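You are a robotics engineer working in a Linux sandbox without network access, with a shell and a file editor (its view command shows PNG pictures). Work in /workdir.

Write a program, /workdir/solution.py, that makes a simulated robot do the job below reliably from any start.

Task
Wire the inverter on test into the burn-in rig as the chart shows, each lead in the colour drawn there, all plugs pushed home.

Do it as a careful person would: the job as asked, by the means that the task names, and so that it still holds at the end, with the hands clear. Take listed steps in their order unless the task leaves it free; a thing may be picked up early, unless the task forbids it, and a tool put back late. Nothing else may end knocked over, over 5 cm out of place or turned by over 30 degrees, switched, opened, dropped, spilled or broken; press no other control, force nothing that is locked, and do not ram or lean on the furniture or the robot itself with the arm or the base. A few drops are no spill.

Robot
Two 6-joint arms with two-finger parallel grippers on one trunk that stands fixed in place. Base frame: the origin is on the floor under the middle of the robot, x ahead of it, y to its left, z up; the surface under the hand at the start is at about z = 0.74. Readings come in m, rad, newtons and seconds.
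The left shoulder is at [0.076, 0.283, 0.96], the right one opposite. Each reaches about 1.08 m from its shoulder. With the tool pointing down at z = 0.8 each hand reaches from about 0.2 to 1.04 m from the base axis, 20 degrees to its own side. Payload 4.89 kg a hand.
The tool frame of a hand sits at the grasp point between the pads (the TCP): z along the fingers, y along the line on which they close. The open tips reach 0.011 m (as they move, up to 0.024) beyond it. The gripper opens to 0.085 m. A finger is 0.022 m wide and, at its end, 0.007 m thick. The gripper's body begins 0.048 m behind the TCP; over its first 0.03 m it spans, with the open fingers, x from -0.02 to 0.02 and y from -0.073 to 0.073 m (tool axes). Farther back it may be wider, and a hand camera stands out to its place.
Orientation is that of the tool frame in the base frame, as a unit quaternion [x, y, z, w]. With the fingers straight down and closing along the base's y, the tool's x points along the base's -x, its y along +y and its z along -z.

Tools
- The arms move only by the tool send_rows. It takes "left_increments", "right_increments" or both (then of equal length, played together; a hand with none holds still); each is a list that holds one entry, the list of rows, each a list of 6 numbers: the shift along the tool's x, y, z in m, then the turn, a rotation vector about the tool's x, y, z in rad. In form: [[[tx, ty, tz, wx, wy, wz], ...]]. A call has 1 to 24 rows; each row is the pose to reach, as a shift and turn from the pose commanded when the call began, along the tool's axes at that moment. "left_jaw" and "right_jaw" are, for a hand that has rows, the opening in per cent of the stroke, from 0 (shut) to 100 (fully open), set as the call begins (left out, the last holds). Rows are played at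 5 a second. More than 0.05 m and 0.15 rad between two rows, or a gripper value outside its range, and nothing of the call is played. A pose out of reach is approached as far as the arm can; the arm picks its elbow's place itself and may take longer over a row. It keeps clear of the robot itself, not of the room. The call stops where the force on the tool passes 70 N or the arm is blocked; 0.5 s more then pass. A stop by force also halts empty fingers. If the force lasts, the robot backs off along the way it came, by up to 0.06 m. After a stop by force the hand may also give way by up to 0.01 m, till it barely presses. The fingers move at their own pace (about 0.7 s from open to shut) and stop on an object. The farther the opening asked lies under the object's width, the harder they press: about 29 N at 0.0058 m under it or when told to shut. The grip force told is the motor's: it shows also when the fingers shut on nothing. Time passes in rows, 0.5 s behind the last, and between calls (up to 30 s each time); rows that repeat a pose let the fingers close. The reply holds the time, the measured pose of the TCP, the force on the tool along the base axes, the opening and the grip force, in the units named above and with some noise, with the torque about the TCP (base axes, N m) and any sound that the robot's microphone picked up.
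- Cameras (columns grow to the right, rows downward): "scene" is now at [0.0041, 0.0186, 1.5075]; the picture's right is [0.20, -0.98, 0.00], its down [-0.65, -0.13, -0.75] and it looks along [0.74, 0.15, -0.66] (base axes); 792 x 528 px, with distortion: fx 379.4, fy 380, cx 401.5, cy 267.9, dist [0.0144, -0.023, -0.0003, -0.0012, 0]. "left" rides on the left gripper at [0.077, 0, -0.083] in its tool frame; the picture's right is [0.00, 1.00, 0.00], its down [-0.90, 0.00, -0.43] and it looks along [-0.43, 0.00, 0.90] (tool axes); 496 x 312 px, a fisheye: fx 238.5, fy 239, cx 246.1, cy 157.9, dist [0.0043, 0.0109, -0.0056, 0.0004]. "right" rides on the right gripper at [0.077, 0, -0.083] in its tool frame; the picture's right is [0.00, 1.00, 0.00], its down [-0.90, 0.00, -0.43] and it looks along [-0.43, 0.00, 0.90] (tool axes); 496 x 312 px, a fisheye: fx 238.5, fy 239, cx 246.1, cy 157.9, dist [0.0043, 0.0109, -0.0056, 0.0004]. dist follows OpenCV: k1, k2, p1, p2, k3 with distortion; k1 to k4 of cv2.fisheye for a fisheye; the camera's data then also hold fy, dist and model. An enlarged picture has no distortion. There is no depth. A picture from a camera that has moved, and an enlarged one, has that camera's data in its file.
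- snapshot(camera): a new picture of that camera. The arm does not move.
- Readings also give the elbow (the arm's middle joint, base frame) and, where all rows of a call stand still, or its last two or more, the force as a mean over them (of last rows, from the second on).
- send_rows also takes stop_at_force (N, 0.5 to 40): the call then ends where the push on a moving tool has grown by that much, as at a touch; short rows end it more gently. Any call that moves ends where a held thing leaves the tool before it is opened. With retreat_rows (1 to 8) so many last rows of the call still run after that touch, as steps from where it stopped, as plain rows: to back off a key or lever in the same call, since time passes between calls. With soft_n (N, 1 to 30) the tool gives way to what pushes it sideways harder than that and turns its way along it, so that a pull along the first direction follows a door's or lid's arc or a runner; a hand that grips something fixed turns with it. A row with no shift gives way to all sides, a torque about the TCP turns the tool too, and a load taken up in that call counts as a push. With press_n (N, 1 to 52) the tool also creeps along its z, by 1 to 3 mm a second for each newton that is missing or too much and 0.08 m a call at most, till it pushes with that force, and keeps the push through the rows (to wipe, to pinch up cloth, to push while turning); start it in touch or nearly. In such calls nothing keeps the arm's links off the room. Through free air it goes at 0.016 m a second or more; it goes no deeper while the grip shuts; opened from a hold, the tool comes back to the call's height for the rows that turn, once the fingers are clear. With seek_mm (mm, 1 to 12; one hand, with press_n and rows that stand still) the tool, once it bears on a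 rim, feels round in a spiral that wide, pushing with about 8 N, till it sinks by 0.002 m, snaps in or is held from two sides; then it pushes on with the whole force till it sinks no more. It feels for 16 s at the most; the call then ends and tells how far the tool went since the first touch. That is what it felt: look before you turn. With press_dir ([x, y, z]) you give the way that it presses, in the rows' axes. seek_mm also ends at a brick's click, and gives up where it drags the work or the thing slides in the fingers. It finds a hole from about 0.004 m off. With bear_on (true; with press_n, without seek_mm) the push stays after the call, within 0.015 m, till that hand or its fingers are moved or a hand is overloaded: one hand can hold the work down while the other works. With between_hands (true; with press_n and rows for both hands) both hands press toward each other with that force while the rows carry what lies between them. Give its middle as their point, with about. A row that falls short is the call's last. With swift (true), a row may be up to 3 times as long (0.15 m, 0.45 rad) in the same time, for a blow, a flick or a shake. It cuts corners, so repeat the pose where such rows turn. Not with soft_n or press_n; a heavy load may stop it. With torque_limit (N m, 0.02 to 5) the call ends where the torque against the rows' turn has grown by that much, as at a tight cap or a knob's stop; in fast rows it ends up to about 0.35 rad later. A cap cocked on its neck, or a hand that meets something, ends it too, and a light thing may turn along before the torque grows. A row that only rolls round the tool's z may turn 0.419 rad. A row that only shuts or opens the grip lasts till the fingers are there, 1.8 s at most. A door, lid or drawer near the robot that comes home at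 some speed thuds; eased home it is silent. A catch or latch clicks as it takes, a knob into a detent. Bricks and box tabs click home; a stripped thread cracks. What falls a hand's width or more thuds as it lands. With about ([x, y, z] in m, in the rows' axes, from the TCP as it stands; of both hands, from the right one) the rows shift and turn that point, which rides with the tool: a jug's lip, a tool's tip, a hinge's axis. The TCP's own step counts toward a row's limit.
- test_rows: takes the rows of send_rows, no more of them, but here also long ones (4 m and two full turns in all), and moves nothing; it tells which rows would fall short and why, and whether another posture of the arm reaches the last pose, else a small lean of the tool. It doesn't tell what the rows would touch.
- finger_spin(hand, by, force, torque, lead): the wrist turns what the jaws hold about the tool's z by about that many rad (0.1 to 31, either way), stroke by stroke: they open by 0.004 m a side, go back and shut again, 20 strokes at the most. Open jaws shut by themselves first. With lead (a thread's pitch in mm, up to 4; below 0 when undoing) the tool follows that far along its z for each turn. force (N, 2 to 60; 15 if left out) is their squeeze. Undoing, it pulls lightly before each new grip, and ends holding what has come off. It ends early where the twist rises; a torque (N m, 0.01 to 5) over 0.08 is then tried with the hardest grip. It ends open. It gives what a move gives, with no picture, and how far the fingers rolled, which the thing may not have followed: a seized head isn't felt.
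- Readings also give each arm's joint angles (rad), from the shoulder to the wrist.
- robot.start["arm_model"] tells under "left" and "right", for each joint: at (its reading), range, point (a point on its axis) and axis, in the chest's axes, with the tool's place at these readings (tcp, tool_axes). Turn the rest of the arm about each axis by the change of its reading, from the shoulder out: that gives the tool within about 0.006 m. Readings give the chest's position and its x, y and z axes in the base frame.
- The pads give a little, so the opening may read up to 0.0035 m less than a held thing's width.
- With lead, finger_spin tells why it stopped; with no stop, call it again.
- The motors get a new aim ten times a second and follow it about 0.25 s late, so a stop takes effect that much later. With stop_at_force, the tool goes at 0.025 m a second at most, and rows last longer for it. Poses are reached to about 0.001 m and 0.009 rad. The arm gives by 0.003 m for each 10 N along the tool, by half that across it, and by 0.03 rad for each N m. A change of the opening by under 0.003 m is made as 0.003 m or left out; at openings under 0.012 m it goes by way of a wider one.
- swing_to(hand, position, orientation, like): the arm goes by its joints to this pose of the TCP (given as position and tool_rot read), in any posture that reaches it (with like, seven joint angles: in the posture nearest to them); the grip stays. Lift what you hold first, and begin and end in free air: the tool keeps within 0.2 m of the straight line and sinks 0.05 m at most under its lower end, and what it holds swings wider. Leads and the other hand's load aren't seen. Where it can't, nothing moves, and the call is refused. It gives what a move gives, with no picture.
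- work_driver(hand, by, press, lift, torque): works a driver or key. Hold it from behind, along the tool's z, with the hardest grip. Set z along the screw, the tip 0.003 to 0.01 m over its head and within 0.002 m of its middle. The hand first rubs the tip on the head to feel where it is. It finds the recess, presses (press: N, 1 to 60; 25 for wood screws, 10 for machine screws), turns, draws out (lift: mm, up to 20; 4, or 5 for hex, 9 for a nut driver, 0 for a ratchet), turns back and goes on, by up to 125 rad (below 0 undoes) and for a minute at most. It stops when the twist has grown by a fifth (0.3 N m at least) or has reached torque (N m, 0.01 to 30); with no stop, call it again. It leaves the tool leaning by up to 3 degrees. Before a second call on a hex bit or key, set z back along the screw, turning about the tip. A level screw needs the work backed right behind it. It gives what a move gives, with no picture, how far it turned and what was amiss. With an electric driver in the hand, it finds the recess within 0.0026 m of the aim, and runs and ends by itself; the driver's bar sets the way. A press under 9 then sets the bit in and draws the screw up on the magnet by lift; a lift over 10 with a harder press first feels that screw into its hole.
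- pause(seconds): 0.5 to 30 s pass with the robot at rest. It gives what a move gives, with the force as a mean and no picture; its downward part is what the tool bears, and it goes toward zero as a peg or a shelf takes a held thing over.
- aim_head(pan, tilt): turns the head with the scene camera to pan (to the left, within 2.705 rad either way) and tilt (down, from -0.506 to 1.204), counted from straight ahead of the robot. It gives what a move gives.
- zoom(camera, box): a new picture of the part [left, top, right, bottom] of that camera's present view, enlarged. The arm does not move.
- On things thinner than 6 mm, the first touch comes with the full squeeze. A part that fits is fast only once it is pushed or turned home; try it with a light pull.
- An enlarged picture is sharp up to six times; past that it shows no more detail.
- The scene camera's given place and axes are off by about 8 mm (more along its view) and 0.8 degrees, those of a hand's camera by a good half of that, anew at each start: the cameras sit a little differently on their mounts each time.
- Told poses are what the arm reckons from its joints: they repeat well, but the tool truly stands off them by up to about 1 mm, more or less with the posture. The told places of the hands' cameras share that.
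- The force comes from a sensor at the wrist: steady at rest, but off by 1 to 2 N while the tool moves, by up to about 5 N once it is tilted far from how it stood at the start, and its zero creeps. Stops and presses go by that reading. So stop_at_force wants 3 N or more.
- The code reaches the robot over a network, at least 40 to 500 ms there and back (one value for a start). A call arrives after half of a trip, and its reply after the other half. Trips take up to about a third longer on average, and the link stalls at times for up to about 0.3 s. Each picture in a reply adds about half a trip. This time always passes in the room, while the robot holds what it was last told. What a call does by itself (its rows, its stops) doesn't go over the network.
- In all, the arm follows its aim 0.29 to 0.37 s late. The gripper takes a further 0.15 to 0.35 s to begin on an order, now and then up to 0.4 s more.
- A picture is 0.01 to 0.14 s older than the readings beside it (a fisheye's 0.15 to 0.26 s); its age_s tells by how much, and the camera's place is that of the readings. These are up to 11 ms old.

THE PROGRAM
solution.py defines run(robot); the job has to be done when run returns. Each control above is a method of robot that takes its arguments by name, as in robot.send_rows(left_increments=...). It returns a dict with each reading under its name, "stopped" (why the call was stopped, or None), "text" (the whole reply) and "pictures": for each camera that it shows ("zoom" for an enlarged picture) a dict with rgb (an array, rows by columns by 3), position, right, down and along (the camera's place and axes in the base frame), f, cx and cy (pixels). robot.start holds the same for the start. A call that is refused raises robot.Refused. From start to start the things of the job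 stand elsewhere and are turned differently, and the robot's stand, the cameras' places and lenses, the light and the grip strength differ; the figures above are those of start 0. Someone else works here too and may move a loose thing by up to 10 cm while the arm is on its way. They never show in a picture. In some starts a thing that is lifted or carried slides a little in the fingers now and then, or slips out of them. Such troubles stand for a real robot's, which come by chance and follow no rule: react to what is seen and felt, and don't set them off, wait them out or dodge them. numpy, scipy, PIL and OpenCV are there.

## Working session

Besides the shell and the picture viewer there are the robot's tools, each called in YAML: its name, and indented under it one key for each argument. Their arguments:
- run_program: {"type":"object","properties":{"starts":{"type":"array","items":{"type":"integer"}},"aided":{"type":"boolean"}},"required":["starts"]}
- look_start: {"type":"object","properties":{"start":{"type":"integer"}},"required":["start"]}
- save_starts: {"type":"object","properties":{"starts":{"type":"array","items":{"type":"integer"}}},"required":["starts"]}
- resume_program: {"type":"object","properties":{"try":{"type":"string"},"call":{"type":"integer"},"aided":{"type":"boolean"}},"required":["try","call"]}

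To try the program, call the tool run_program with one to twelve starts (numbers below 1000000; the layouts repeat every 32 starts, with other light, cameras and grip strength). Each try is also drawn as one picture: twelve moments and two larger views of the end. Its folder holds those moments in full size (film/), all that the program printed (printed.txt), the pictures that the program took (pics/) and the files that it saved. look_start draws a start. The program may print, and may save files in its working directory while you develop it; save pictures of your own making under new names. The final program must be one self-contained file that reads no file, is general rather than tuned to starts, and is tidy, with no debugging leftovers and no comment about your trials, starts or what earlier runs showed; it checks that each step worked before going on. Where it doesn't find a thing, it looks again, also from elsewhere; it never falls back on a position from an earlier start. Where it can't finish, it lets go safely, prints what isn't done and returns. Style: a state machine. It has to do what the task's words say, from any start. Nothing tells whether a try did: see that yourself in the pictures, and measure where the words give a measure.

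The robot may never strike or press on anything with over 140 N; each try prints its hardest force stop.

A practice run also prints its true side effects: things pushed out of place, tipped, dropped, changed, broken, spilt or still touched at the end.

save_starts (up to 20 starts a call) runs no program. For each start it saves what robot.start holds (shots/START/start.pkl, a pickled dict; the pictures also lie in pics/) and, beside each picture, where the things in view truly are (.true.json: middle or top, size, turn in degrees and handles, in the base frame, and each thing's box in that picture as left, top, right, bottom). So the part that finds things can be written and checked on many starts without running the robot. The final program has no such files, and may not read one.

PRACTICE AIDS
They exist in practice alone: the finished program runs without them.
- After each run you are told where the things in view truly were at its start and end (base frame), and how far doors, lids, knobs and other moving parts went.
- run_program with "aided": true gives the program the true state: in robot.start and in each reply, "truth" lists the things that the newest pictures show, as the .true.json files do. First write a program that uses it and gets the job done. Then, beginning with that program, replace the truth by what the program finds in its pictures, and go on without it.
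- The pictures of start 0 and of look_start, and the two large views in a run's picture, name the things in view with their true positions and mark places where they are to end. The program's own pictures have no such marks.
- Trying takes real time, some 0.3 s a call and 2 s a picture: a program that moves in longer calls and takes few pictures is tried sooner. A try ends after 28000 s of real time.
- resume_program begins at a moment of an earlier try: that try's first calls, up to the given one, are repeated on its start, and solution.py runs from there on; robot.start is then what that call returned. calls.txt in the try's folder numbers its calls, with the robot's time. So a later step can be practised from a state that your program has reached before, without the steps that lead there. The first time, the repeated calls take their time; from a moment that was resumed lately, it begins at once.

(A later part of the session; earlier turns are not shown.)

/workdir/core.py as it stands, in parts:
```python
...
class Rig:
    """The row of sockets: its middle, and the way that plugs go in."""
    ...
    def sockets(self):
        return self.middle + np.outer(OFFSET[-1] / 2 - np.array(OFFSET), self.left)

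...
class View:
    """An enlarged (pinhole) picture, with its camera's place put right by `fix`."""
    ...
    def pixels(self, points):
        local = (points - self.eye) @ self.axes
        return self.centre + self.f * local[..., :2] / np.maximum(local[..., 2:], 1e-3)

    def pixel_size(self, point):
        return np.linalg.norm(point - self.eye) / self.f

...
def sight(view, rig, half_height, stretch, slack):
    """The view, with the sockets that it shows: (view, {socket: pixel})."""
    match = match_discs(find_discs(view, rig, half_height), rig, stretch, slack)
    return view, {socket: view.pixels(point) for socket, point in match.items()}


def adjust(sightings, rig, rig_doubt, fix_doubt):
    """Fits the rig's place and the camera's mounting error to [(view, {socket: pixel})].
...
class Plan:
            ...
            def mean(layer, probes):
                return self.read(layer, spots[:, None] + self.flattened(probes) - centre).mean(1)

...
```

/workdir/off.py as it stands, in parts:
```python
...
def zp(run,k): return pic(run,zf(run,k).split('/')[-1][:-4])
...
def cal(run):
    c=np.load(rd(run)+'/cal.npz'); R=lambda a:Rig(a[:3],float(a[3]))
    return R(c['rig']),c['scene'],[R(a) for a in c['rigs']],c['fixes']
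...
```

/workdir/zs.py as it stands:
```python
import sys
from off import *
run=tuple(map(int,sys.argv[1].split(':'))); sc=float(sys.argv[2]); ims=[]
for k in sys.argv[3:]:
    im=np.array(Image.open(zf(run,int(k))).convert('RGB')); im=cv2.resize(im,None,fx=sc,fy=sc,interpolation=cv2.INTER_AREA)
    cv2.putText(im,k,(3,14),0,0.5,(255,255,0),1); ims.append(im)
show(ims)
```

```bash
cd /workdir; ls runs; cat runs/010_start3/log.txt | cut -c1-260 | head -330
```

```text
003_start0
004_start0
005_start0
006_start0
007_start0
008_start0
009_start0
010_start1
010_start2
010_start3
010_start4
[locate_rig call 0 zoom 0 t 0 real 0]
[calibrate call 5 zoom 1 t 7.0 real 7]
[4, 4, 4, 4] 12
Rig(middle=([ 0.7831, -0.0493,  0.7828]), yaw=-0.0027) [ 0.0037 -0.0024 -0.0073 -0.0007 -0.0018 -0.0009] 0.0543
[4, 4, 5, 5] 12
Rig(middle=([ 0.7839, -0.0463,  0.7779]), yaw=-0.0067) [ 0.0057  0.0048  0.0063  0.0018 -0.008  -0.0048] 0.2060
[-0.0011  0.0037  0.0045 -0.0107  0.0037 -0.0038] 0.0446
[survey call 23 zoom 9 t 35.0 real 32]
filled {}
[choose call 26 zoom 12 t 35.0 real 38]
links [  41. -100. -100. -100. -100.   41.] [  41. -100. -100. -100. -100.   41.]
== 9 right [ 0.642  -0.2619  0.7444] -30 [(2.4, 0), (2.4, 2), (2.3, 3), (2.3, 5), (2.9, 1), (3.0, 4), (2.0, 6), (2.0, 9), (2.9, 7), (2.6, 10), (4.1, 8), (4.0, 11)]
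[inspect call 26 zoom 12 t 35.0 real 38]
inspect [ 0.6401 -0.2594  0.7419] Grip(point=([ 0.6323, -0.2549,  0.7419]), yaw=-0.5225, tilt=0.25, opening=0.022) 0.0
[grasp call 28 zoom 13 t 42.7 real 44]
hover [ 0.0005  0.0009 -0.0002] 0.001 0.47 raised [0.0007 0.0009 0.0004] 0.247 0.48
touch [0.0001 0.0001 0.0044] True
[carry call 32 zoom 14 t 50.7 real 52]
[aim call 33 zoom 14 t 54.2 real 63]
aim [-0.2  1.  -0.3] [ 1.     0.002 -0.004] 0.03
SLID [ 0.8  1.4 -7.9] [ 0.892 -0.004 -0.452] 0.21
load L: the plug has turned in the fingers
[put_down call 34 zoom 15 t 54.2 real 64]
[let_go call 36 zoom 15 t 59.6 real 77]
[survey call 38 zoom 15 t 62.9 real 80]
filled {}
[choose call 42 zoom 18 t 66.2 real 88]
links [  41. -100. -100. -100. -100.   41.] [  41. -100. -100. -100. -100.   41.]
== 6 right [ 0.6711 -0.2045  0.7444] -34 [(2.4, 0), (2.4, 2), (2.3, 3), (2.3, 5), (2.9, 1), (3.0, 4), (2.0, 6), (2.0, 9), (2.5, 7), (2.1, 10), (3.5, 8), (3.4, 11)]
[inspect call 42 zoom 18 t 66.2 real 89]
inspect [ 0.6689 -0.2017  0.7419] Grip(point=([ 0.6614, -0.1967,  0.7419]), yaw=-0.5964, tilt=0.25, opening=0.022) 0.0
[grasp call 44 zoom 19 t 75.4 real 96]
hover [ 0.0002  0.0008 -0.0003] -0.001 0.46 raised [0.0006 0.0007 0.0014] 0.136 0.49
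touch [-0.0001  0.      0.0043] True
[carry call 48 zoom 20 t 84.0 real 104]
[aim call 49 zoom 20 t 87.5 real 115]
aim [0.4 2.4 0.3] [ 1.    -0.012  0.005] 0.12
SLID [-0.5  1.1 -8.8] [ 0.922 -0.007 -0.387] 0.24
inverter L: the plug has turned in the fingers
[put_down call 50 zoom 21 t 87.5 real 117]
[let_go call 52 zoom 21 t 92.5 real 132]
[survey call 54 zoom 21 t 95.8 real 138]
filled {}
[choose call 58 zoom 24 t 99.9 real 147]
links [  41. -100. -100. -100. -100.   41.] [  42. -100. -100. -100. -100.   41.]
== 5 right [ 0.7312 -0.0051  0.7444] 15 [(1.8, 0), (1.8, 2), (1.8, 3), (1.8, 5), (2.3, 1), (2.4, 4), (2.4, 6), (2.0, 9), (2.5, 7), (2.6, 10), (1.9, 8), (1.8, 11)]
[inspect call 58 zoom 24 t 99.9 real 148]
inspect [ 0.7289 -0.0027  0.7419] Grip(point=([ 0.7202, -0.005 ,  0.7419]), yaw=0.2573, tilt=0.25, opening=0.022) 0.0
[grasp call 60 zoom 25 t 109.1 real 155]
hover [-0.0001  0.0001  0.0006] 0.007 0.95 raised [-0.0001  0.0001  0.0006] 0.021 0.96
touch [-0.0003 -0.0008  0.0044] True
[carry call 64 zoom 26 t 116.7 real 161]
[aim call 65 zoom 26 t 119.8 real 168]
aim [-0.   3.  -0.3] [ 1.    -0.012 -0.016] 1.0
hole [-0.0004  0.0006 -0.0008]
[enter call 66 zoom 27 t 119.8 real 169]
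enter 0.0077 [-4.8 -0.7  2.6] False
[push call 70 zoom 27 t 126.3 real 181]
push 0.0107 [-24.6  -1.3   6.3] False
push 0.0156 [-29.7  -1.9   7. ] True
[let_go call 74 zoom 27 t 132.6 real 192]
[survey call 76 zoom 27 t 135.8 real 194]
blue 2 [(([ 0.668, -0.083]), 20, 0.97), (([ 0.682, -0.058]), 7, 0.62)]
filled {5: 1.1}
[choose call 80 zoom 30 t 140.1 real 203]
links [-100. -100.   44.   41. -100. -100.] [-100. -100.   44.   41. -100. -100.]
== 3 left [0.715  0.0577 0.7444] 14 [(-8.2, 3), (1.8, 0), (1.8, 2), (1.5, 1), (1.5, 4), (2.5, 6), (2.0, 9), (2.5, 7), (2.6, 10), (1.9, 8), (1.8, 11)]
[inspect call 80 zoom 30 t 140.1 real 204]
inspect [0.7158 0.0565 0.7468] Grip(point=([0.7071, 0.0543, 0.7468]), yaw=0.2424, tilt=0.25, opening=0.022) 0.0
[grasp call 82 zoom 31 t 148.8 real 211]
hover [-0.0002  0.0004 -0.0007] -0.003 0.6 raised [ 0.0002  0.0005 -0.0016] 0.034 0.62
touch [ 0.      0.     -0.0007] True
[carry call 86 zoom 32 t 156.6 real 217]
[aim call 87 zoom 32 t 159.5 real 223]
aim [ 0.  -0.   0.5] [ 1.    -0.003  0.014] 0.94
[enter call 88 zoom 33 t 159.5 real 225]
enter 0.0076 [-3.   0.7 -1. ] False
[push call 90 zoom 33 t 163.9 real 233]
push 0.0157 [-8.3  1.5 -0.1] False
push 0.017 [-11.    1.8  -0.5] True
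[let_go call 93 zoom 33 t 168.3 real 240]
[survey call 95 zoom 33 t 171.9 real 244]
filled {3: -0.4, 5: 0.9}
[choose call 99 zoom 36 t 176.1 real 252]
== 1 left [0.6633 0.1428 0.7444] -14 [(1.5, 0), (1.5, 2), (1.1, 1), (1.2, 4), (2.2, 6), (1.7, 9), (2.2, 7), (2.3, 10), (1.6, 8), (1.5, 11)]
[inspect call 99 zoom 36 t 176.1 real 252]
inspect [0.6631 0.1418 0.7468] Grip(point=([0.6544, 0.144 , 0.7468]), yaw=-0.2463, tilt=0.25, opening=0.022) 0.0
[grasp call 101 zoom 37 t 183.4 real 258]
hover [-0.0004 -0.0007 -0.0001] 0.002 0.53 raised [-0.0004 -0.0007  0.0003] -0.041 0.55
touch [-0.0003 -0.0002 -0.0008] True
[carry call 105 zoom 38 t 191.6 real 265]
[aim call 106 zoom 38 t 194.9 real 272]
aim [-0.1 -0.3  0. ] [ 1.    -0.005  0.004] 0.91
[enter call 107 zoom 39 t 194.9 real 273]
enter 0.0075 [-6.2  1.   2.3] False
[push call 109 zoom 39 t 199.2 real 283]
push 0.0133 [-17.5   1.5   2.4] False
push 0.0171 [-22.2   1.8   2.7] True
[let_go call 113 zoom 39 t 205.1 real 295]
[survey call 115 zoom 39 t 208.3 real 298]
filled {1: 0.7, 3: -0.4, 5: 0.7}
[choose call 119 zoom 42 t 211.8 real 307]
== 4 left [0.6479 0.1003 0.7444] -48 [(0.7, 0), (0.9, 2), (-8.7, 4), (1.6, 6), (1.1, 9), (1.6, 7), (1.7, 10), (1.0, 8), (1.0, 11)]
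[inspect call 119 zoom 42 t 211.8 real 307]
inspect [0.647  0.099  0.7468] Grip(point=([0.641 , 0.1057, 0.7468]), yaw=-0.8427, tilt=0.25, opening=0.022) 0.0
[grasp call 121 zoom 43 t 219.9 real 313]
hover [-0.0005 -0.      0.0011] -0.003 0.76 raised [-0.0005  0.0001  0.0017] -0.038 0.86
touch [-0.0002  0.0003 -0.0008] True
[carry call 125 zoom 44 t 229.1 real 321]
[aim call 126 zoom 44 t 233.0 real 335]
aim [-0.1 -0.4 -0.2] [ 1.    -0.008 -0.009] 0.91
[enter call 127 zoom 45 t 233.0 real 336]
enter 0.0074 [-4.9  0.2  0.4] False
[push call 131 zoom 45 t 239.5 real 358]
push 0.0135 [-17.    2.3   1.7] False
push 0.0156 [-22.4   4.1   5.3] True
[let_go call 135 zoom 45 t 245.4 real 376]
[survey call 137 zoom 45 t 249.1 real 384]
   seated 4 -0.0095 0.0009
filled {1: 0.4, 3: 0.6, 4: 0.9, 5: -0.1}
[choose call 141 zoom 48 t 253.4 real 396]
== 0 left [0.6956 0.311  0.7444] 19 [(0.5, 0), (0.5, 2), (1.6, 6), (1.1, 9), (1.6, 7), (1.8, 10), (1.0, 8), (1.0, 11)]
[inspect call 141 zoom 48 t 253.4 real 396]
inspect [0.6945 0.3096 0.7468] Grip(point=([0.686 , 0.3066, 0.7468]), yaw=0.3352, tilt=0.25, opening=0.022) 0.0
[grasp call 143 zoom 49 t 260.0 real 401]
hover [ 0.0001 -0.0001 -0.0005] 0.006 0.96 raised [ 0.0002 -0.     -0.0007] 0.025 0.95
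touch [-0.0001 -0.0005 -0.001 ] True
[carry call 147 zoom 50 t 268.3 real 408]
[aim call 148 zoom 50 t 271.4 real 414]
aim [ 0.1 -0.3  0. ] [ 1.     0.    -0.001] 0.91
[enter call 149 zoom 51 t 271.4 real 415]
enter 0.0077 [-4.6  0.2  1.3] False
[push call 151 zoom 51 t 275.7 real 424]
push 0.015 [-13.3   0.7   2.4] False
push 0.0165 [-16.2   1.    3.4] True
[let_go call 155 zoom 51 t 281.4 real 432]
[survey call 157 zoom 51 t 284.5 real 435]
   seated 4 -0.0095 0.0008
filled {0: -0.1, 1: 0.3, 3: 0.6, 4: 0.8, 5: -0.1}
[choose call 161 zoom 54 t 287.8 real 442]
== 2 left [0.7195 0.2493 0.7444] 28 [(-9.5, 2), (1.6, 6), (1.1, 9), (1.6, 7), (1.8, 10), (1.0, 8), (1.0, 11)]
[inspect call 161 zoom 54 t 287.8 real 442]
inspect [0.7186 0.2478 0.7468] Grip(point=([0.7106, 0.2436, 0.7468]), yaw=0.4832, tilt=0.25, opening=0.022) 0.0
[grasp call 163 zoom 55 t 294.2 real 447]
hover [-0.0003  0.0002  0.    ] 0.0 0.79 raised [-0.0003  0.0002 -0.    ] 0.004 0.78
touch [-0.0002 -0.0001 -0.0008] True
[carry call 167 zoom 56 t 302.5 real 461]
[aim call 168 zoom 56 t 306.0 real 469]
aim [-0.1 -0.1 -0.2] [ 1.     0.005 -0.003] 0.91
[enter call 169 zoom 57 t 306.0 real 470]
enter 0.0073 [-5.3  0.2  1.9] False
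[push call 173 zoom 57 t 312.5 real 482]
push 0.012 [-18.9  -0.1   4.9] False
push 0.0161 [-26.    2.6   5.7] True
[let_go call 177 zoom 57 t 318.4 real 491]
[survey call 179 zoom 57 t 321.4 real 493]
   seated 4 -0.0095 0.0007
filled {0: -0.1, 1: 0.2, 2: 0.5, 3: 0.6, 4: 0.7, 5: -0.0}
[choose call 183 zoom 60 t 325.4 real 500]
== 11 right [ 0.6578 -0.3913  0.7444] 19 [(1.6, 6), (1.1, 9), (1.6, 7), (1.7, 10), (1.0, 8), (1.0, 11)]
[inspect call 183 zoom 60 t 325.4 real 500]
inspect [ 0.657  -0.3888  0.7419] Grip(point=([ 0.6485, -0.3916,  0.7419]), yaw=0.3243, tilt=0.25, opening=0.022) 0.0
[grasp call 185 zoom 61 t 330.4 real 504]
hover [-0.0003  0.0002 -0.    ] 0.001 0.81 raised [-0.0001  0.0002 -0.0002] 0.018 0.79
touch [-0.0001 -0.0003  0.0044] True
[carry call 189 zoom 62 t 338.0 real 510]
[aim call 190 zoom 62 t 341.1 real 517]
aim [0.5 3.2 0.9] [ 1.    -0.001  0.015] 0.68
[enter call 191 zoom 63 t 341.1 real 517]
enter 0.0086 [-2.5 -1.1 -2.1] False
[push call 193 zoom 63 t 345.6 real 526]
push 0.015 [-10.4  -1.4   0.2] False
push 0.017 [-15.1  -1.5   0.4] True
[let_go call 196 zoom 63 t 350.1 real 534]
[survey call 198 zoom 63 t 353.8 real 537]
   seated 4 -0.0095 0.0009
filled {0: -0.0, 1: 0.3, 2: 0.5, 3: 0.8, 4: 0.9, 5: 0.0, 11: 0.6}
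[choose call 202 zoom 66 t 356.9 real 543]
== 8 right [ 0.6443 -0.3146  0.7444] 36 [(1.6, 6), (1.1, 9), (2.1, 7), (2.2, 10), (-9.0, 8)]
[inspect call 202 zoom 66 t 356.9 real 543]
inspect [ 0.643  -0.3122  0.7419] Grip(point=([ 0.6357, -0.3175,  0.7419]), yaw=0.6283, tilt=0.25, opening=0.022) 0.0
[grasp call 204 zoom 67 t 361.9 real 546]
hover [-0.0007  0.0004 -0.0004] 0.003 0.53 raised [-0.0004  0.0007 -0.0011] 0.029 0.58
touch [-0.     -0.0002  0.0043] True
[carry call 208 zoom 68 t 369.9 real 554]
[aim call 209 zoom 68 t 373.6 real 563]
aim [0.5 3.4 0.3] [ 1.    -0.013 -0.004] 1.0
hole [-0.0001  0.001  -0.0002]
[enter call 210 zoom 69 t 373.6 real 564]
enter 0.0088 [-2.7  0.   2.6] False
[push call 214 zoom 69 t 380.1 real 578]
push 0.0159 [-9.7 -1.   5. ] True
[let_go call 216 zoom 69 t 383.2 real 584]
[survey call 218 zoom 69 t 386.5 real 587]
   seated 4 -0.0095 0.001
filled {0: -0.0, 1: 0.2, 2: 0.6, 3: 0.8, 4: 1.0, 5: 0.2, 8: 0.2, 11: 0.6}
[choose call 222 zoom 72 t 390.2 real 594]
== 9 right [ 0.6785 -0.2683  0.7444] -33 [(1.6, 6), (1.1, 9), (1.6, 7), (1.7, 10)]
[inspect call 222 zoom 72 t 390.2 real 594]
inspect [ 0.677  -0.266   0.7419] Grip(point=([ 0.6695, -0.261 ,  0.7419]), yaw=-0.5875, tilt=0.25, opening=0.022) 0.0
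[grasp call 224 zoom 73 t 395.2 real 597]
hover [ 0.0005  0.0009 -0.0002] 0.001 0.41 raised [0.0008 0.0009 0.0004] 0.243 0.48
touch [0.0004 0.     0.0046] True
[carry call 228 zoom 74 t 402.9 real 605]
[aim call 229 zoom 74 t 406.4 real 618]
aim [0.2 1.1 0.2] [ 1.    -0.008  0.005] 0.06
SLID [ 1.2  2.3 -6.3] [ 0.931 -0.007 -0.364] 0.21
load L: the plug has turned in the fingers
[put_down call 230 zoom 75 t 406.4 real 621]
[let_go call 232 zoom 75 t 411.9 real 637]
[survey call 234 zoom 75 t 415.2 real 641]
   seated 4 -0.0095 0.0009
filled {0: 0.1, 1: 0.3, 2: 0.5, 3: 0.7, 4: 0.9, 5: 0.0, 8: 0.1, 11: 0.4}
[choose call 238 zoom 78 t 418.5 real 648]
== 9 right [ 0.6775 -0.2714  0.7444] -13 [(1.7, 6), (1.2, 9), (2.0, 7), (2.0, 10)]
[inspect call 238 zoom 78 t 418.5 real 648]
inspect [ 0.6764 -0.2691  0.7419] Grip(point=([ 0.6676, -0.267 ,  0.7419]), yaw=-0.2315, tilt=0.25, opening=0.022) 0.0
[grasp call 240 zoom 79 t 423.5 real 652]
hover [-0.0002  0.0003 -0.0001] 0.0 0.49 raised [0.0001 0.0005 0.0008] 0.085 0.59
touch [0.0005 0.0005 0.0041] True
[carry call 244 zoom 80 t 431.2 real 660]
[aim call 245 zoom 80 t 434.1 real 669]
aim [-0.1  0.2 -0.1] [ 1.    -0.008 -0.007] 0.03
SLID [-1.2  1.  -9.8] [ 0.909 -0.008 -0.416] 0.26
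load L: the plug has turned in the fingers
[put_down call 246 zoom 81 t 434.1 real 671]
[let_go call 248 zoom 81 t 439.7 real 687]
[survey call 250 zoom 81 t 443.0 real 690]
   seated 4 -0.0095 0.001
filled {0: 0.1, 1: 0.3, 2: 0.6, 3: 0.8, 4: 1.0, 5: 0.2, 8: 0.2, 11: 0.5}
[choose call 254 zoom 84 t 446.3 real 697]
== 7 right [ 0.6815 -0.0575  0.7444] 7 [(1.7, 6), (1.3, 9), (1.9, 7), (1.9, 10)]
[inspect call 254 zoom 84 t 446.3 real 697]
inspect [ 0.6791 -0.0552  0.7419] Grip(point=([ 0.67  , -0.0548,  0.7419]), yaw=0.1232, tilt=0.25, opening=0.018) 0.34
[grasp call 256 zoom 85 t 452.0 real 702]
hover [-0.0001  0.0001  0.0006] 0.003 0.96 raised [-0.0001  0.0001  0.0006] 0.008 0.96
touch [ 0.0001 -0.0003  0.011 ] True
inverter N: the fingers came down on something
[let_go call 259 zoom 86 t 456.9 real 711]
[survey call 261 zoom 86 t 459.8 real 717]
filled {0: -0.0, 1: 0.3, 2: 0.5, 3: 0.4, 4: 0.2, 5: 0.2, 8: 0.1, 11: 0.2}
[choose call 265 zoom 89 t 464.1 real 726]
== 10 right [ 0.668  -0.0864  0.7444] 35 [(1.8, 6), (1.3, 9), (1.8, 7), (1.9, 10)]
[inspect call 265 zoom 89 t 464.1 real 726]
inspect [ 0.665  -0.0841  0.7419] Grip(point=([ 0.6563, -0.0918,  0.7419]), yaw=0.5895, tilt=0.25, opening=0.022) 5.3
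[draw_clear call 267 zoom 90 t 469.8 real 731]
load N: no room to grip the plug, drawing it clear
shift plan 3.02 Grip(point=([ 0.6147, -0.1156,  0.7419]), yaw=0.5654, tilt=0.0, opening=0.018) Grip(point=([ 0.6347, -0.1756,  0.7419]), yaw=0.5654, tilt=0.0, opening=0.018)
touch [0.0006 0.0006 0.0068] True
load N: the fingers came down on something
[let_go call 271 zoom 91 t 477.4 real 739]
[survey call 273 zoom 91 t 480.3 real 743]
filled {0: 0.1, 1: 0.3, 2: 0.6, 3: 0.5, 4: 0.5, 5: 0.3, 8: 0.2, 11: 0.3}
[choose call 277 zoom 94 t 484.2 real 750]
== 6 right [ 0.6822 -0.0943  0.7444] 24 [(1.7, 6), (1.3, 9), (1.8, 7), (1.9, 10)]
[inspect call 277 zoom 94 t 484.2 real 750]
inspect [ 0.6801 -0.0919  0.7419] Grip(point=([ 0.6758, -0.0922,  0.7419]), yaw=0.4118, tilt=0.25, opening=0.018) 8.1
[draw_clear call 279 zoom 95 t 489.6 real 754]
inverter L: no room to grip the plug, drawing it clear
shift plan 9.04 Grip(point=([ 0.6252, -0.1152,  0.7419]), yaw=0.2792, tilt=0.0, opening=0.018) Grip(point=([ 0.6152, -0.1952,  0.7419]), yaw=0.2792, tilt=0.0, opening=0.018)
touch [-0.0003  0.0003  0.0045] True
cable 0.0036
drawn [-0.0005  0.0001  0.0044] [-1.2 -0.1  4.2] 0.0036 False
[let_go call 285 zoom 96 t 503.3 real 787]
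[survey call 287 zoom 96 t 507.0 real 795]
filled {0: 0.1, 1: 0.3, 2: 0.5, 3: 0.4, 4: 0.3, 5: 0.3, 8: 0.2, 11: 0.4}
[choose call 291 zoom 99 t 510.5 real 801]
== 9 right [ 0.6773 -0.2705  0.7444] -9 [(1.5, 6), (1.0, 9), (2.1, 7), (2.6, 10)]
[inspect call 291 zoom 99 t 510.5 real 801]
inspect [ 0.6757 -0.2683  0.7419] Grip(point=([ 0.6668, -0.2669,  0.7419]), yaw=-0.1648, tilt=0.25, opening=0.022) 0.0
[grasp call 293 zoom 100 t 515.4 real 805]
hover [0.0003 0.0008 0.0013] 0.002 0.41 raised [0.0003 0.0007 0.0007] 0.128 0.55
touch [-0.0007 -0.0001  0.0045] True
[carry call 297 zoom 101 t 522.5 real 812]
[aim call 298 zoom 101 t 525.4 real 822]
aim [ 0.4  2.9 -0.3] [ 1.    -0.02  -0.014] 0.97
hole [0.0001 0.0011 0.0001]
[enter call 299 zoom 102 t 525.4 real 823]
enter 0.0063 [-8.3 -0.5  1.5] False
[push call 301 zoom 102 t 529.7 real 834]
push 0.0106 [-26.3  -2.1   4.1] False
push 0.0166 [-28.6  -1.9   3.4] True
[let_go call 305 zoom 102 t 535.9 real 847]
[survey call 307 zoom 102 t 539.2 real 850]
filled {0: -0.1, 1: 0.3, 2: 0.5, 3: 0.6, 4: 0.4, 5: 0.4, 8: 0.3, 9: 0.9, 11: 0.2}
[choose call 311 zoom 105 t 542.5 real 856]
== 6 right [ 0.6748 -0.1837  0.7444] 3 [(-8.5, 6), (1.5, 7), (2.1, 10)]
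[inspect call 311 zoom 105 t 542.5 real 856]
inspect [ 0.6732 -0.1813  0.7419] Grip(point=([ 0.6693, -0.1829,  0.7419]), yaw=0.0393, tilt=0.25, opening=0.018) 7.9
[draw_clear call 313 zoom 106 t 547.2 real 860]
inverter L: no room to grip the plug, drawing it clear
shift plan 3.87 Grip(point=([ 0.5505, -0.2182,  0.7419]), yaw=1.3404, tilt=0.0, opening=0.018) Grip(point=([ 0.5905, -0.1982,  0.7419]), yaw=1.7885, tilt=0.0, opening=0.018)
touch [ 0.0009 -0.0003  0.0045] True
cable 0.0024
drawn [-0.0002 -0.      0.004 ] [-1.  -0.8  5. ] 0.0024 False
[let_go call 319 zoom 107 t 561.3 real 884]
[survey call 321 zoom 107 t 565.0 real 895]
filled {0: -0.1, 1: 0.3, 2: 0.5, 3: 0.5, 4: 0.3, 5: 0.3, 8: 0.3, 9: 0.5, 11: 0.2}
[choose call 325 zoom 110 t 569.1 real 901]
== 6 right [ 0.6964 -0.1724  0.7444] -6 [(-8.5, 6), (1.6, 7), (2.2, 10)]
[inspect call 325 zoom 110 t 569.1 real 901]
inspect [ 0.6947 -0.1702  0.7419] Grip(point=([ 0.6906, -0.1713,  0.7419]), yaw=-0.0962, tilt=0.25, opening=0.018) 7.02
[draw_clear call 327 zoom 111 t 574.0 real 905]
inverter L: no room to grip the plug, drawing it clear
shift plan 3.92 Grip(point=([ 0.5728, -0.201 ,  0.7419]), yaw=1.2638, tilt=0.0, opening=0.018) Grip(point=([ 0.6028, -0.191 ,  0.7419]), yaw=1.8581, tilt=0.0, opening=0.018)
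touch [-0.0001 -0.0003  0.0045] True
cable 0.0024
drawn [0.0003 0.0003 0.0044] [-0.9  0.4  4.7] 0.0024 False
[let_go call 333 zoom 112 t 588.3 real 930]
[survey call 335 zoom 112 t 592.2 real 940]
filled {0: 0.1, 1: 0.3, 2: 0.5, 3: 0.4, 4: 0.3, 5: 0.2, 8: 0.2, 9: 0.3, 11: 0.3}
[choose call 339 zoom 115 t 596.5 real 947]
== 6 right [ 0.7076 -0.1633  0.7444] -4 [(-8.5, 6), (2.0, 7), (2.2, 10)]
[inspect call 339 zoom 115 t 596.5 real 947]
inspect [ 0.7058 -0.1606  0.7419] Grip(point=([ 0.7017, -0.1618,  0.7419]), yaw=-0.0789, tilt=0.25, opening=0.018) 6.14
[draw_clear call 341 zoom 116 t 601.5 real 951]
inverter L: no room to grip the plug, drawing it clear
shift plan 5.53 Grip(point=([ 0.6261, -0.1582,  0.7419]), yaw=0.0241, tilt=0.0, opening=0.018) Grip(point=([ 0.6061, -0.1082,  0.7419]), yaw=0.0932, tilt=0.0, opening=0.018)
touch [0.0005 0.0003 0.0072] True
inverter L: the fingers came down on something
[let_go call 345 zoom 117 t 608.6 real 959]
[survey call 347 zoom 117 t 611.4 real 964]
filled {0: 0.1, 1: 0.3, 2: 0.4, 3: 0.3, 4: 0.4, 5: 0.3, 8: 0.2, 9: 0.3, 11: 0.2}
[choose call 351 zoom 120 t 615.1 real 970]
== 6 right [ 0.7076 -0.1633  0.7444] -4 [(-8.5, 6), (2.0, 7), (2.2, 10)]
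[inspect call 351 zoom 120 t 615.1 real 970]
inspect [ 0.7062 -0.1609  0.7419] Grip(point=([ 0.7021, -0.1621,  0.7419]), yaw=-0.0790, tilt=0.25, opening=0.018) 6.3
[draw_clear call 353 zoom 121 t 620.1 real 974]
inverter L: no room to grip the plug, drawing it clear
shift plan 5.43 Grip(point=([ 0.5803, -0.2128,  0.7419]), yaw=1.2926, tilt=0.0, opening=0.018) Grip(point=([ 0.6103, -0.2028,  0.7419]), yaw=1.8632, tilt=0.0, opening=0.018)
```

```bash
cd /workdir; cat runs/010_start3/log.txt | cut -c1-220 | tail -n +331 | grep -v "^filled\|^\[survey\|^\[choose\|^\[let_go" | head -120; cat t10.py; for s in 1 2 4; do head -8 runs/010_start$s/log.txt; done
```

```text
touch [-0.0001 -0.0001  0.0045] True
cable 0.0024
drawn [0.0002 0.0001 0.0045] [-2.2  0.2  4.9] 0.0024 False
== 6 right [ 0.7135 -0.1609  0.7444] -6 [(-8.5, 6), (2.0, 7), (2.2, 10)]
[inspect call 365 zoom 125 t 642.2 real 1022]
inspect [ 0.7124 -0.1587  0.7419] Grip(point=([ 0.7083, -0.1597,  0.7419]), yaw=-0.1091, tilt=0.25, opening=0.018) 3.82
[draw_clear call 367 zoom 126 t 647.2 real 1026]
inverter L: no room to grip the plug, drawing it clear
shift plan 5.67 Grip(point=([ 0.6323, -0.1535,  0.7419]), yaw=-0.0360, tilt=0.0, opening=0.018) Grip(point=([ 0.6023, -0.1035,  0.7419]), yaw=0.0682, tilt=0.0, opening=0.018)
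touch [-0.0003 -0.0005  0.0078] True
inverter L: the fingers came down on something
== 7 right [ 0.6808 -0.056   0.7444] 19 [(2.0, 7), (2.2, 10)]
[inspect call 377 zoom 130 t 660.9 real 1045]
inspect [ 0.678  -0.0533  0.7419] Grip(point=([ 0.6695, -0.0562,  0.7419]), yaw=0.3333, tilt=0.25, opening=0.022) 0.0
[grasp call 379 zoom 131 t 666.2 real 1050]
hover [-0.0001 -0.0002  0.0009] 0.003 0.81 raised [-0.0001 -0.0002  0.0009] 0.021 0.86
touch [-0.0005 -0.0002  0.0043] True
[carry call 383 zoom 132 t 673.4 real 1065]
[aim call 384 zoom 132 t 676.7 real 1075]
aim [-0.1  3.  -0.5] [ 1.    -0.011 -0.008] 1.0
[enter call 385 zoom 133 t 676.7 real 1076]
enter 0.0083 [-2.9  0.4 -0.4] False
[push call 387 zoom 133 t 680.9 real 1087]
push 0.0142 [-15.6  -1.6   3.4] False
push 0.016 [-21.1  -1.6   6.1] True
== 10 right [ 0.6942 -0.147   0.7444] 18 [(-7.8, 10)]
[inspect call 397 zoom 136 t 694.2 real 1107]
inspect [ 0.6918 -0.1443  0.7419] Grip(point=([ 0.6813, -0.1492,  0.7419]), yaw=0.3065, tilt=0.25, opening=0.018) 3.8
[draw_clear call 399 zoom 137 t 699.1 real 1111]
load N: no room to grip the plug, drawing it clear
shift plan 4.35 Grip(point=([ 0.6543, -0.156 ,  0.7419]), yaw=0.2979, tilt=0.0, opening=0.018) Grip(point=([ 0.6343, -0.066 ,  0.7419]), yaw=0.2979, tilt=0.0, opening=0.018)
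touch [-0.0006 -0.0002  0.0045] True
cable 0.0036
drawn [ 0.0001 -0.0002  0.0044] [-0.4 -0.6  4.3] 0.0036 False
== 10 right [ 0.6833 -0.0722  0.7444] 42 [(-9.7, 10)]
[inspect call 411 zoom 141 t 721.1 real 1176]
inspect [ 0.6807 -0.0694  0.7419] Grip(point=([ 0.6739, -0.0753,  0.7419]), yaw=0.7223, tilt=0.25, opening=0.022) 0.0
[grasp call 413 zoom 142 t 726.5 real 1180]
hover [ 0.0001 -0.     -0.0009] -0.004 0.78 raised [ 0.0002 -0.     -0.0015] 0.026 0.81
touch [ 0.0005 -0.0003  0.0044] True
[carry call 417 zoom 143 t 734.5 real 1188]
[aim call 418 zoom 143 t 739.0 real 1207]
aim [-0.   2.9  0.3] [ 1.    -0.003  0.011] 0.68
[enter call 419 zoom 144 t 739.0 real 1208]
enter 0.0086 [-3.9  1.5  0.1] False
[push call 423 zoom 144 t 745.9 real 1230]
push 0.0158 [-12.2   2.1   1.5] False
push 0.0168 [-13.6   1.8   0.3] True
[give_up call 433 zoom 147 t 757.7 real 1250]
Not plugged in: inverter L
from off import *
run=(10,4)
g=Rig(np.array([0.83,0,0.782])); s=sight(View(zp(run,0),np.zeros(6)),g,0.12,0.25,0.4)
rig,fix,e=adjust([s],g,[0.3,0.3,0.005,0.1],[0.006,0.01]); print(rig,fix,e)
for k in range(1,5):
    v=View(zp(run,k),np.zeros(6))
    for dx in (0,-0.02):
        r=Rig(rig.middle+[dx,0,0],rig.yaw); print(k,dx,[(c,p.round(3)) for c,p in find_discs(v,r,0.04)])
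for run in ((10,1),(10,2),(10,3),9):
    s=sight(View(zp(run,0),np.zeros(6)),g,0.12,0.25,0.4); print(adjust([s],g,[0.3,0.3,0.005,0.1],[0.006,0.01])[0],cal(run))
[locate_rig call 0 zoom 0 t 0 real 0]
[calibrate call 5 zoom 1 t 7.7 real 8]
[3, 4, 4, 4] 12
Rig(middle=([0.8828, 0.0001, 0.7814]), yaw=0.0015) [-0.0004  0.0003 -0.0027 -0.0002  0.006  -0.0018] 0.2203
[4, 5, 5, 4] 12
Rig(middle=([0.8829, 0.0021, 0.7819]), yaw=0.0005) [-0.0048  0.0022 -0.0013  0.0059 -0.0025 -0.0011] 0.0593
[-0.0017  0.0033 -0.0014 -0.0104  0.0064  0.0063] 0.0524
[survey call 23 zoom 9 t 44.1 real 38]
[locate_rig call 0 zoom 0 t 0 real 0]
[calibrate call 5 zoom 1 t 6.6 real 7]
[4, 3, 4, 3] 12
Rig(middle=([ 0.7835, -0.0494,  0.7815]), yaw=0.0060) [-0.006  -0.0016 -0.008   0.0072  0.0019 -0.0054] 0.1642
[3, 3, 6, 5] 12
Rig(middle=([ 0.7829, -0.0472,  0.7802]), yaw=-0.0027) [ 0.0007 -0.0025 -0.0104  0.0091 -0.0002  0.0012] 0.1296
[-0.0024 -0.003   0.0104  0.0097 -0.0071  0.0047] 0.0595
[survey call 23 zoom 9 t 36.2 real 33]
[locate_rig call 0 zoom 0 t 0 real 0]
[calibrate call 5 zoom 1 t 7.7 real 8]
[0, 0, 0, 0] 12
The left hand's camera did not find the sockets.
[give_up call 13 zoom 5 t 21.0 real 20]
Not plugged in: supply +, supply -, ammeter IN, ammeter OUT, inverter DC-, inverter DC+, inverter L, inverter N, inverter EARTH, load L, load N, load EARTH
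```

```bash
cd /workdir; cat $(ls runs/010_start3/pics/*_zoom.json | sed -n 6p); echo; cat > t11.py <<'E'
from off import *
for run in ((10,1),(10,2),(10,3)):
    rig,sf,rigs,fixes=cal(run)
    for a in (0,1):
        S=[sight(View(zp(run,1+4*a+k),np.zeros(6)),rig,0.04,0.25,0.05) for k in range(4)]
        for zd in (0.01,0.0005):
            r0=Rig(np.array([*rig.middle[:2],0.782]),rig.yaw)
            r,fix,e=adjust(S,r0,[0.03,0.03,zd,0.05],[0.006,0.008])
            print(run,a,zd,r.middle,round(r.yaw,4),fix,round(e,3))
            print('    ',[ (v.pixels(r.sockets[list(s)])-np.array(list(s.values()))).mean(0).round(2).tolist() for v,s in S], [round(1e3*v.pixel_size(r.sockets[list(s)].mean(0)),2) for v,s in S])
E
python t11.py; python - <<'E'
import json,glob
for s in (1,2,3):
    t=json.load(open(glob.glob(f'/workdir/shots/{s}/pics/*scene.true.json')[0]))
    print(s,[(x.get('name'),x.get('middle') or x.get('top')) for x in (t if isinstance(t,list) else t.get('things',[]))][:5])
E
```

```text
{"position": [0.5812, -0.3978, 0.9077], "right": [-0.474, 0.8806, -0.0044], "down": [0.5829, 0.3175, 0.7479], "along": [0.66, 0.3519, -0.6637], "f": 446.3, "cx": 273.7, "cy": 135.3, "age_s": 0.233}
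(10, 1) 0 0.01 [0.8828 0.0001 0.7816] 0.0014 [-0.0004  0.0004 -0.0028  0.      0.0061 -0.0017] 0.218
     [[-0.09, -0.34], [0.04, 0.37], [0.08, 0.16], [-0.02, -0.22]] [np.float64(0.57), np.float64(0.63), np.float64(0.62), np.float64(0.57)]
(10, 1) 0 0.0005 [0.8827 0.0002 0.7819] 0.0009 [-0.0002  0.0008 -0.003   0.0002  0.0059 -0.0015] 0.22
     [[-0.06, -0.36], [0.03, 0.36], [0.07, 0.2], [-0.02, -0.23]] [np.float64(0.57), np.float64(0.63), np.float64(0.62), np.float64(0.57)]
(10, 1) 1 0.01 [0.8828 0.0021 0.782 ] 0.0008 [-0.0049  0.0024 -0.0014  0.0061 -0.0022 -0.0013] 0.058
     [[0.02, 0.05], [-0.0, -0.04], [-0.01, -0.04], [-0.0, 0.04]] [np.float64(0.57), np.float64(0.61), np.float64(0.61), np.float64(0.55)]
(10, 1) 1 0.0005 [0.8828 0.0021 0.782 ] 0.0008 [-0.0049  0.0024 -0.0014  0.0062 -0.0022 -0.0013] 0.058
     [[0.02, 0.05], [-0.0, -0.04], [-0.01, -0.04], [-0.0, 0.04]] [np.float64(0.57), np.float64(0.61), np.float64(0.61), np.float64(0.55)]
(10, 2) 0 0.01 [ 0.7835 -0.0494  0.7816] 0.0061 [-0.006  -0.0014 -0.0081  0.0076  0.0018 -0.0056] 0.157
     [[0.04, 0.04], [0.05, -0.07], [-0.18, -0.12], [0.09, 0.16]] [np.float64(0.63), np.float64(0.68), np.float64(0.68), np.float64(0.65)]
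(10, 2) 0 0.0005 [ 0.7834 -0.0494  0.7819] 0.0057 [-0.0059 -0.001  -0.0084  0.0079  0.0016 -0.0054] 0.158
     [[0.06, 0.04], [0.05, -0.1], [-0.19, -0.09], [0.09, 0.15]] [np.float64(0.63), np.float64(0.68), np.float64(0.68), np.float64(0.65)]
(10, 2) 1 0.01 [ 0.7829 -0.0472  0.7804] -0.0025 [ 0.0006 -0.0024 -0.0105  0.009  -0.      0.0011] 0.129
     [[0.12, 0.01], [-0.36, 0.06], [0.04, 0.02], [0.09, -0.07]] [np.float64(0.66), np.float64(0.68), np.float64(0.69), np.float64(0.62)]
(10, 2) 1 0.0005 [ 0.7827 -0.0475  0.7817] -0.0009 [-0.0001 -0.0011 -0.0112  0.0096  0.0012  0.0002] 0.15
     [[0.05, -0.07], [-0.39, -0.04], [0.09, 0.13], [0.09, -0.07]] [np.float64(0.66), np.float64(0.68), np.float64(0.69), np.float64(0.62)]
(10, 3) 0 0.01 [ 0.783  -0.0492  0.783 ] -0.0032 [ 0.0038 -0.0023 -0.0075 -0.0008 -0.002  -0.0007] 0.052
     [[0.03, 0.01], [-0.06, -0.04], [0.01, -0.03], [0.02, 0.04]] [np.float64(0.61), np.float64(0.64), np.float64(0.64), np.float64(0.59)]
(10, 3) 0 0.0005 [ 0.7831 -0.0494  0.7822] -0.0022 [ 0.0036 -0.003  -0.007  -0.0013 -0.0015 -0.0011] 0.08
     [[-0.01, 0.04], [-0.05, -0.0], [0.05, -0.12], [0.02, 0.07]] [np.float64(0.61), np.float64(0.64), np.float64(0.64), np.float64(0.59)]
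(10, 3) 1 0.01 [ 0.7839 -0.0462  0.7779] -0.0071 [ 0.0059  0.0048  0.0063  0.002  -0.0085 -0.0046] 0.203
     [[-0.14, -0.22], [0.18, 0.1], [-0.01, 0.16], [-0.03, -0.03]] [np.float64(0.58), np.float64(0.62), np.float64(0.61), np.float64(0.56)]
(10, 3) 1 0.0005 [ 0.7833 -0.0468  0.7809] -0.0032 [ 0.0045  0.0076  0.0044  0.0037 -0.0058 -0.0069] 0.319
     [[-0.35, -0.38], [0.22, -0.11], [0.17, 0.56], [-0.05, -0.08]] [np.float64(0.57), np.float64(0.62), np.float64(0.61), np.float64(0.56)]
1 [('red test lead', None), ('red banana plug', None), ('red banana plug', None), ('black test lead', None), ('black banana plug', None)]
2 [('red test lead', None), ('red banana plug', None), ('red banana plug', None), ('black test lead', None), ('black banana plug', None)]
3 [('red test lead', None), ('red banana plug', None), ('red banana plug', None), ('black test lead', None), ('black banana plug', None)]
```

```bash
cd /workdir; python zs.py 10:3 0.8 5 6 7 8 26 14
```

```text
(no output)
```

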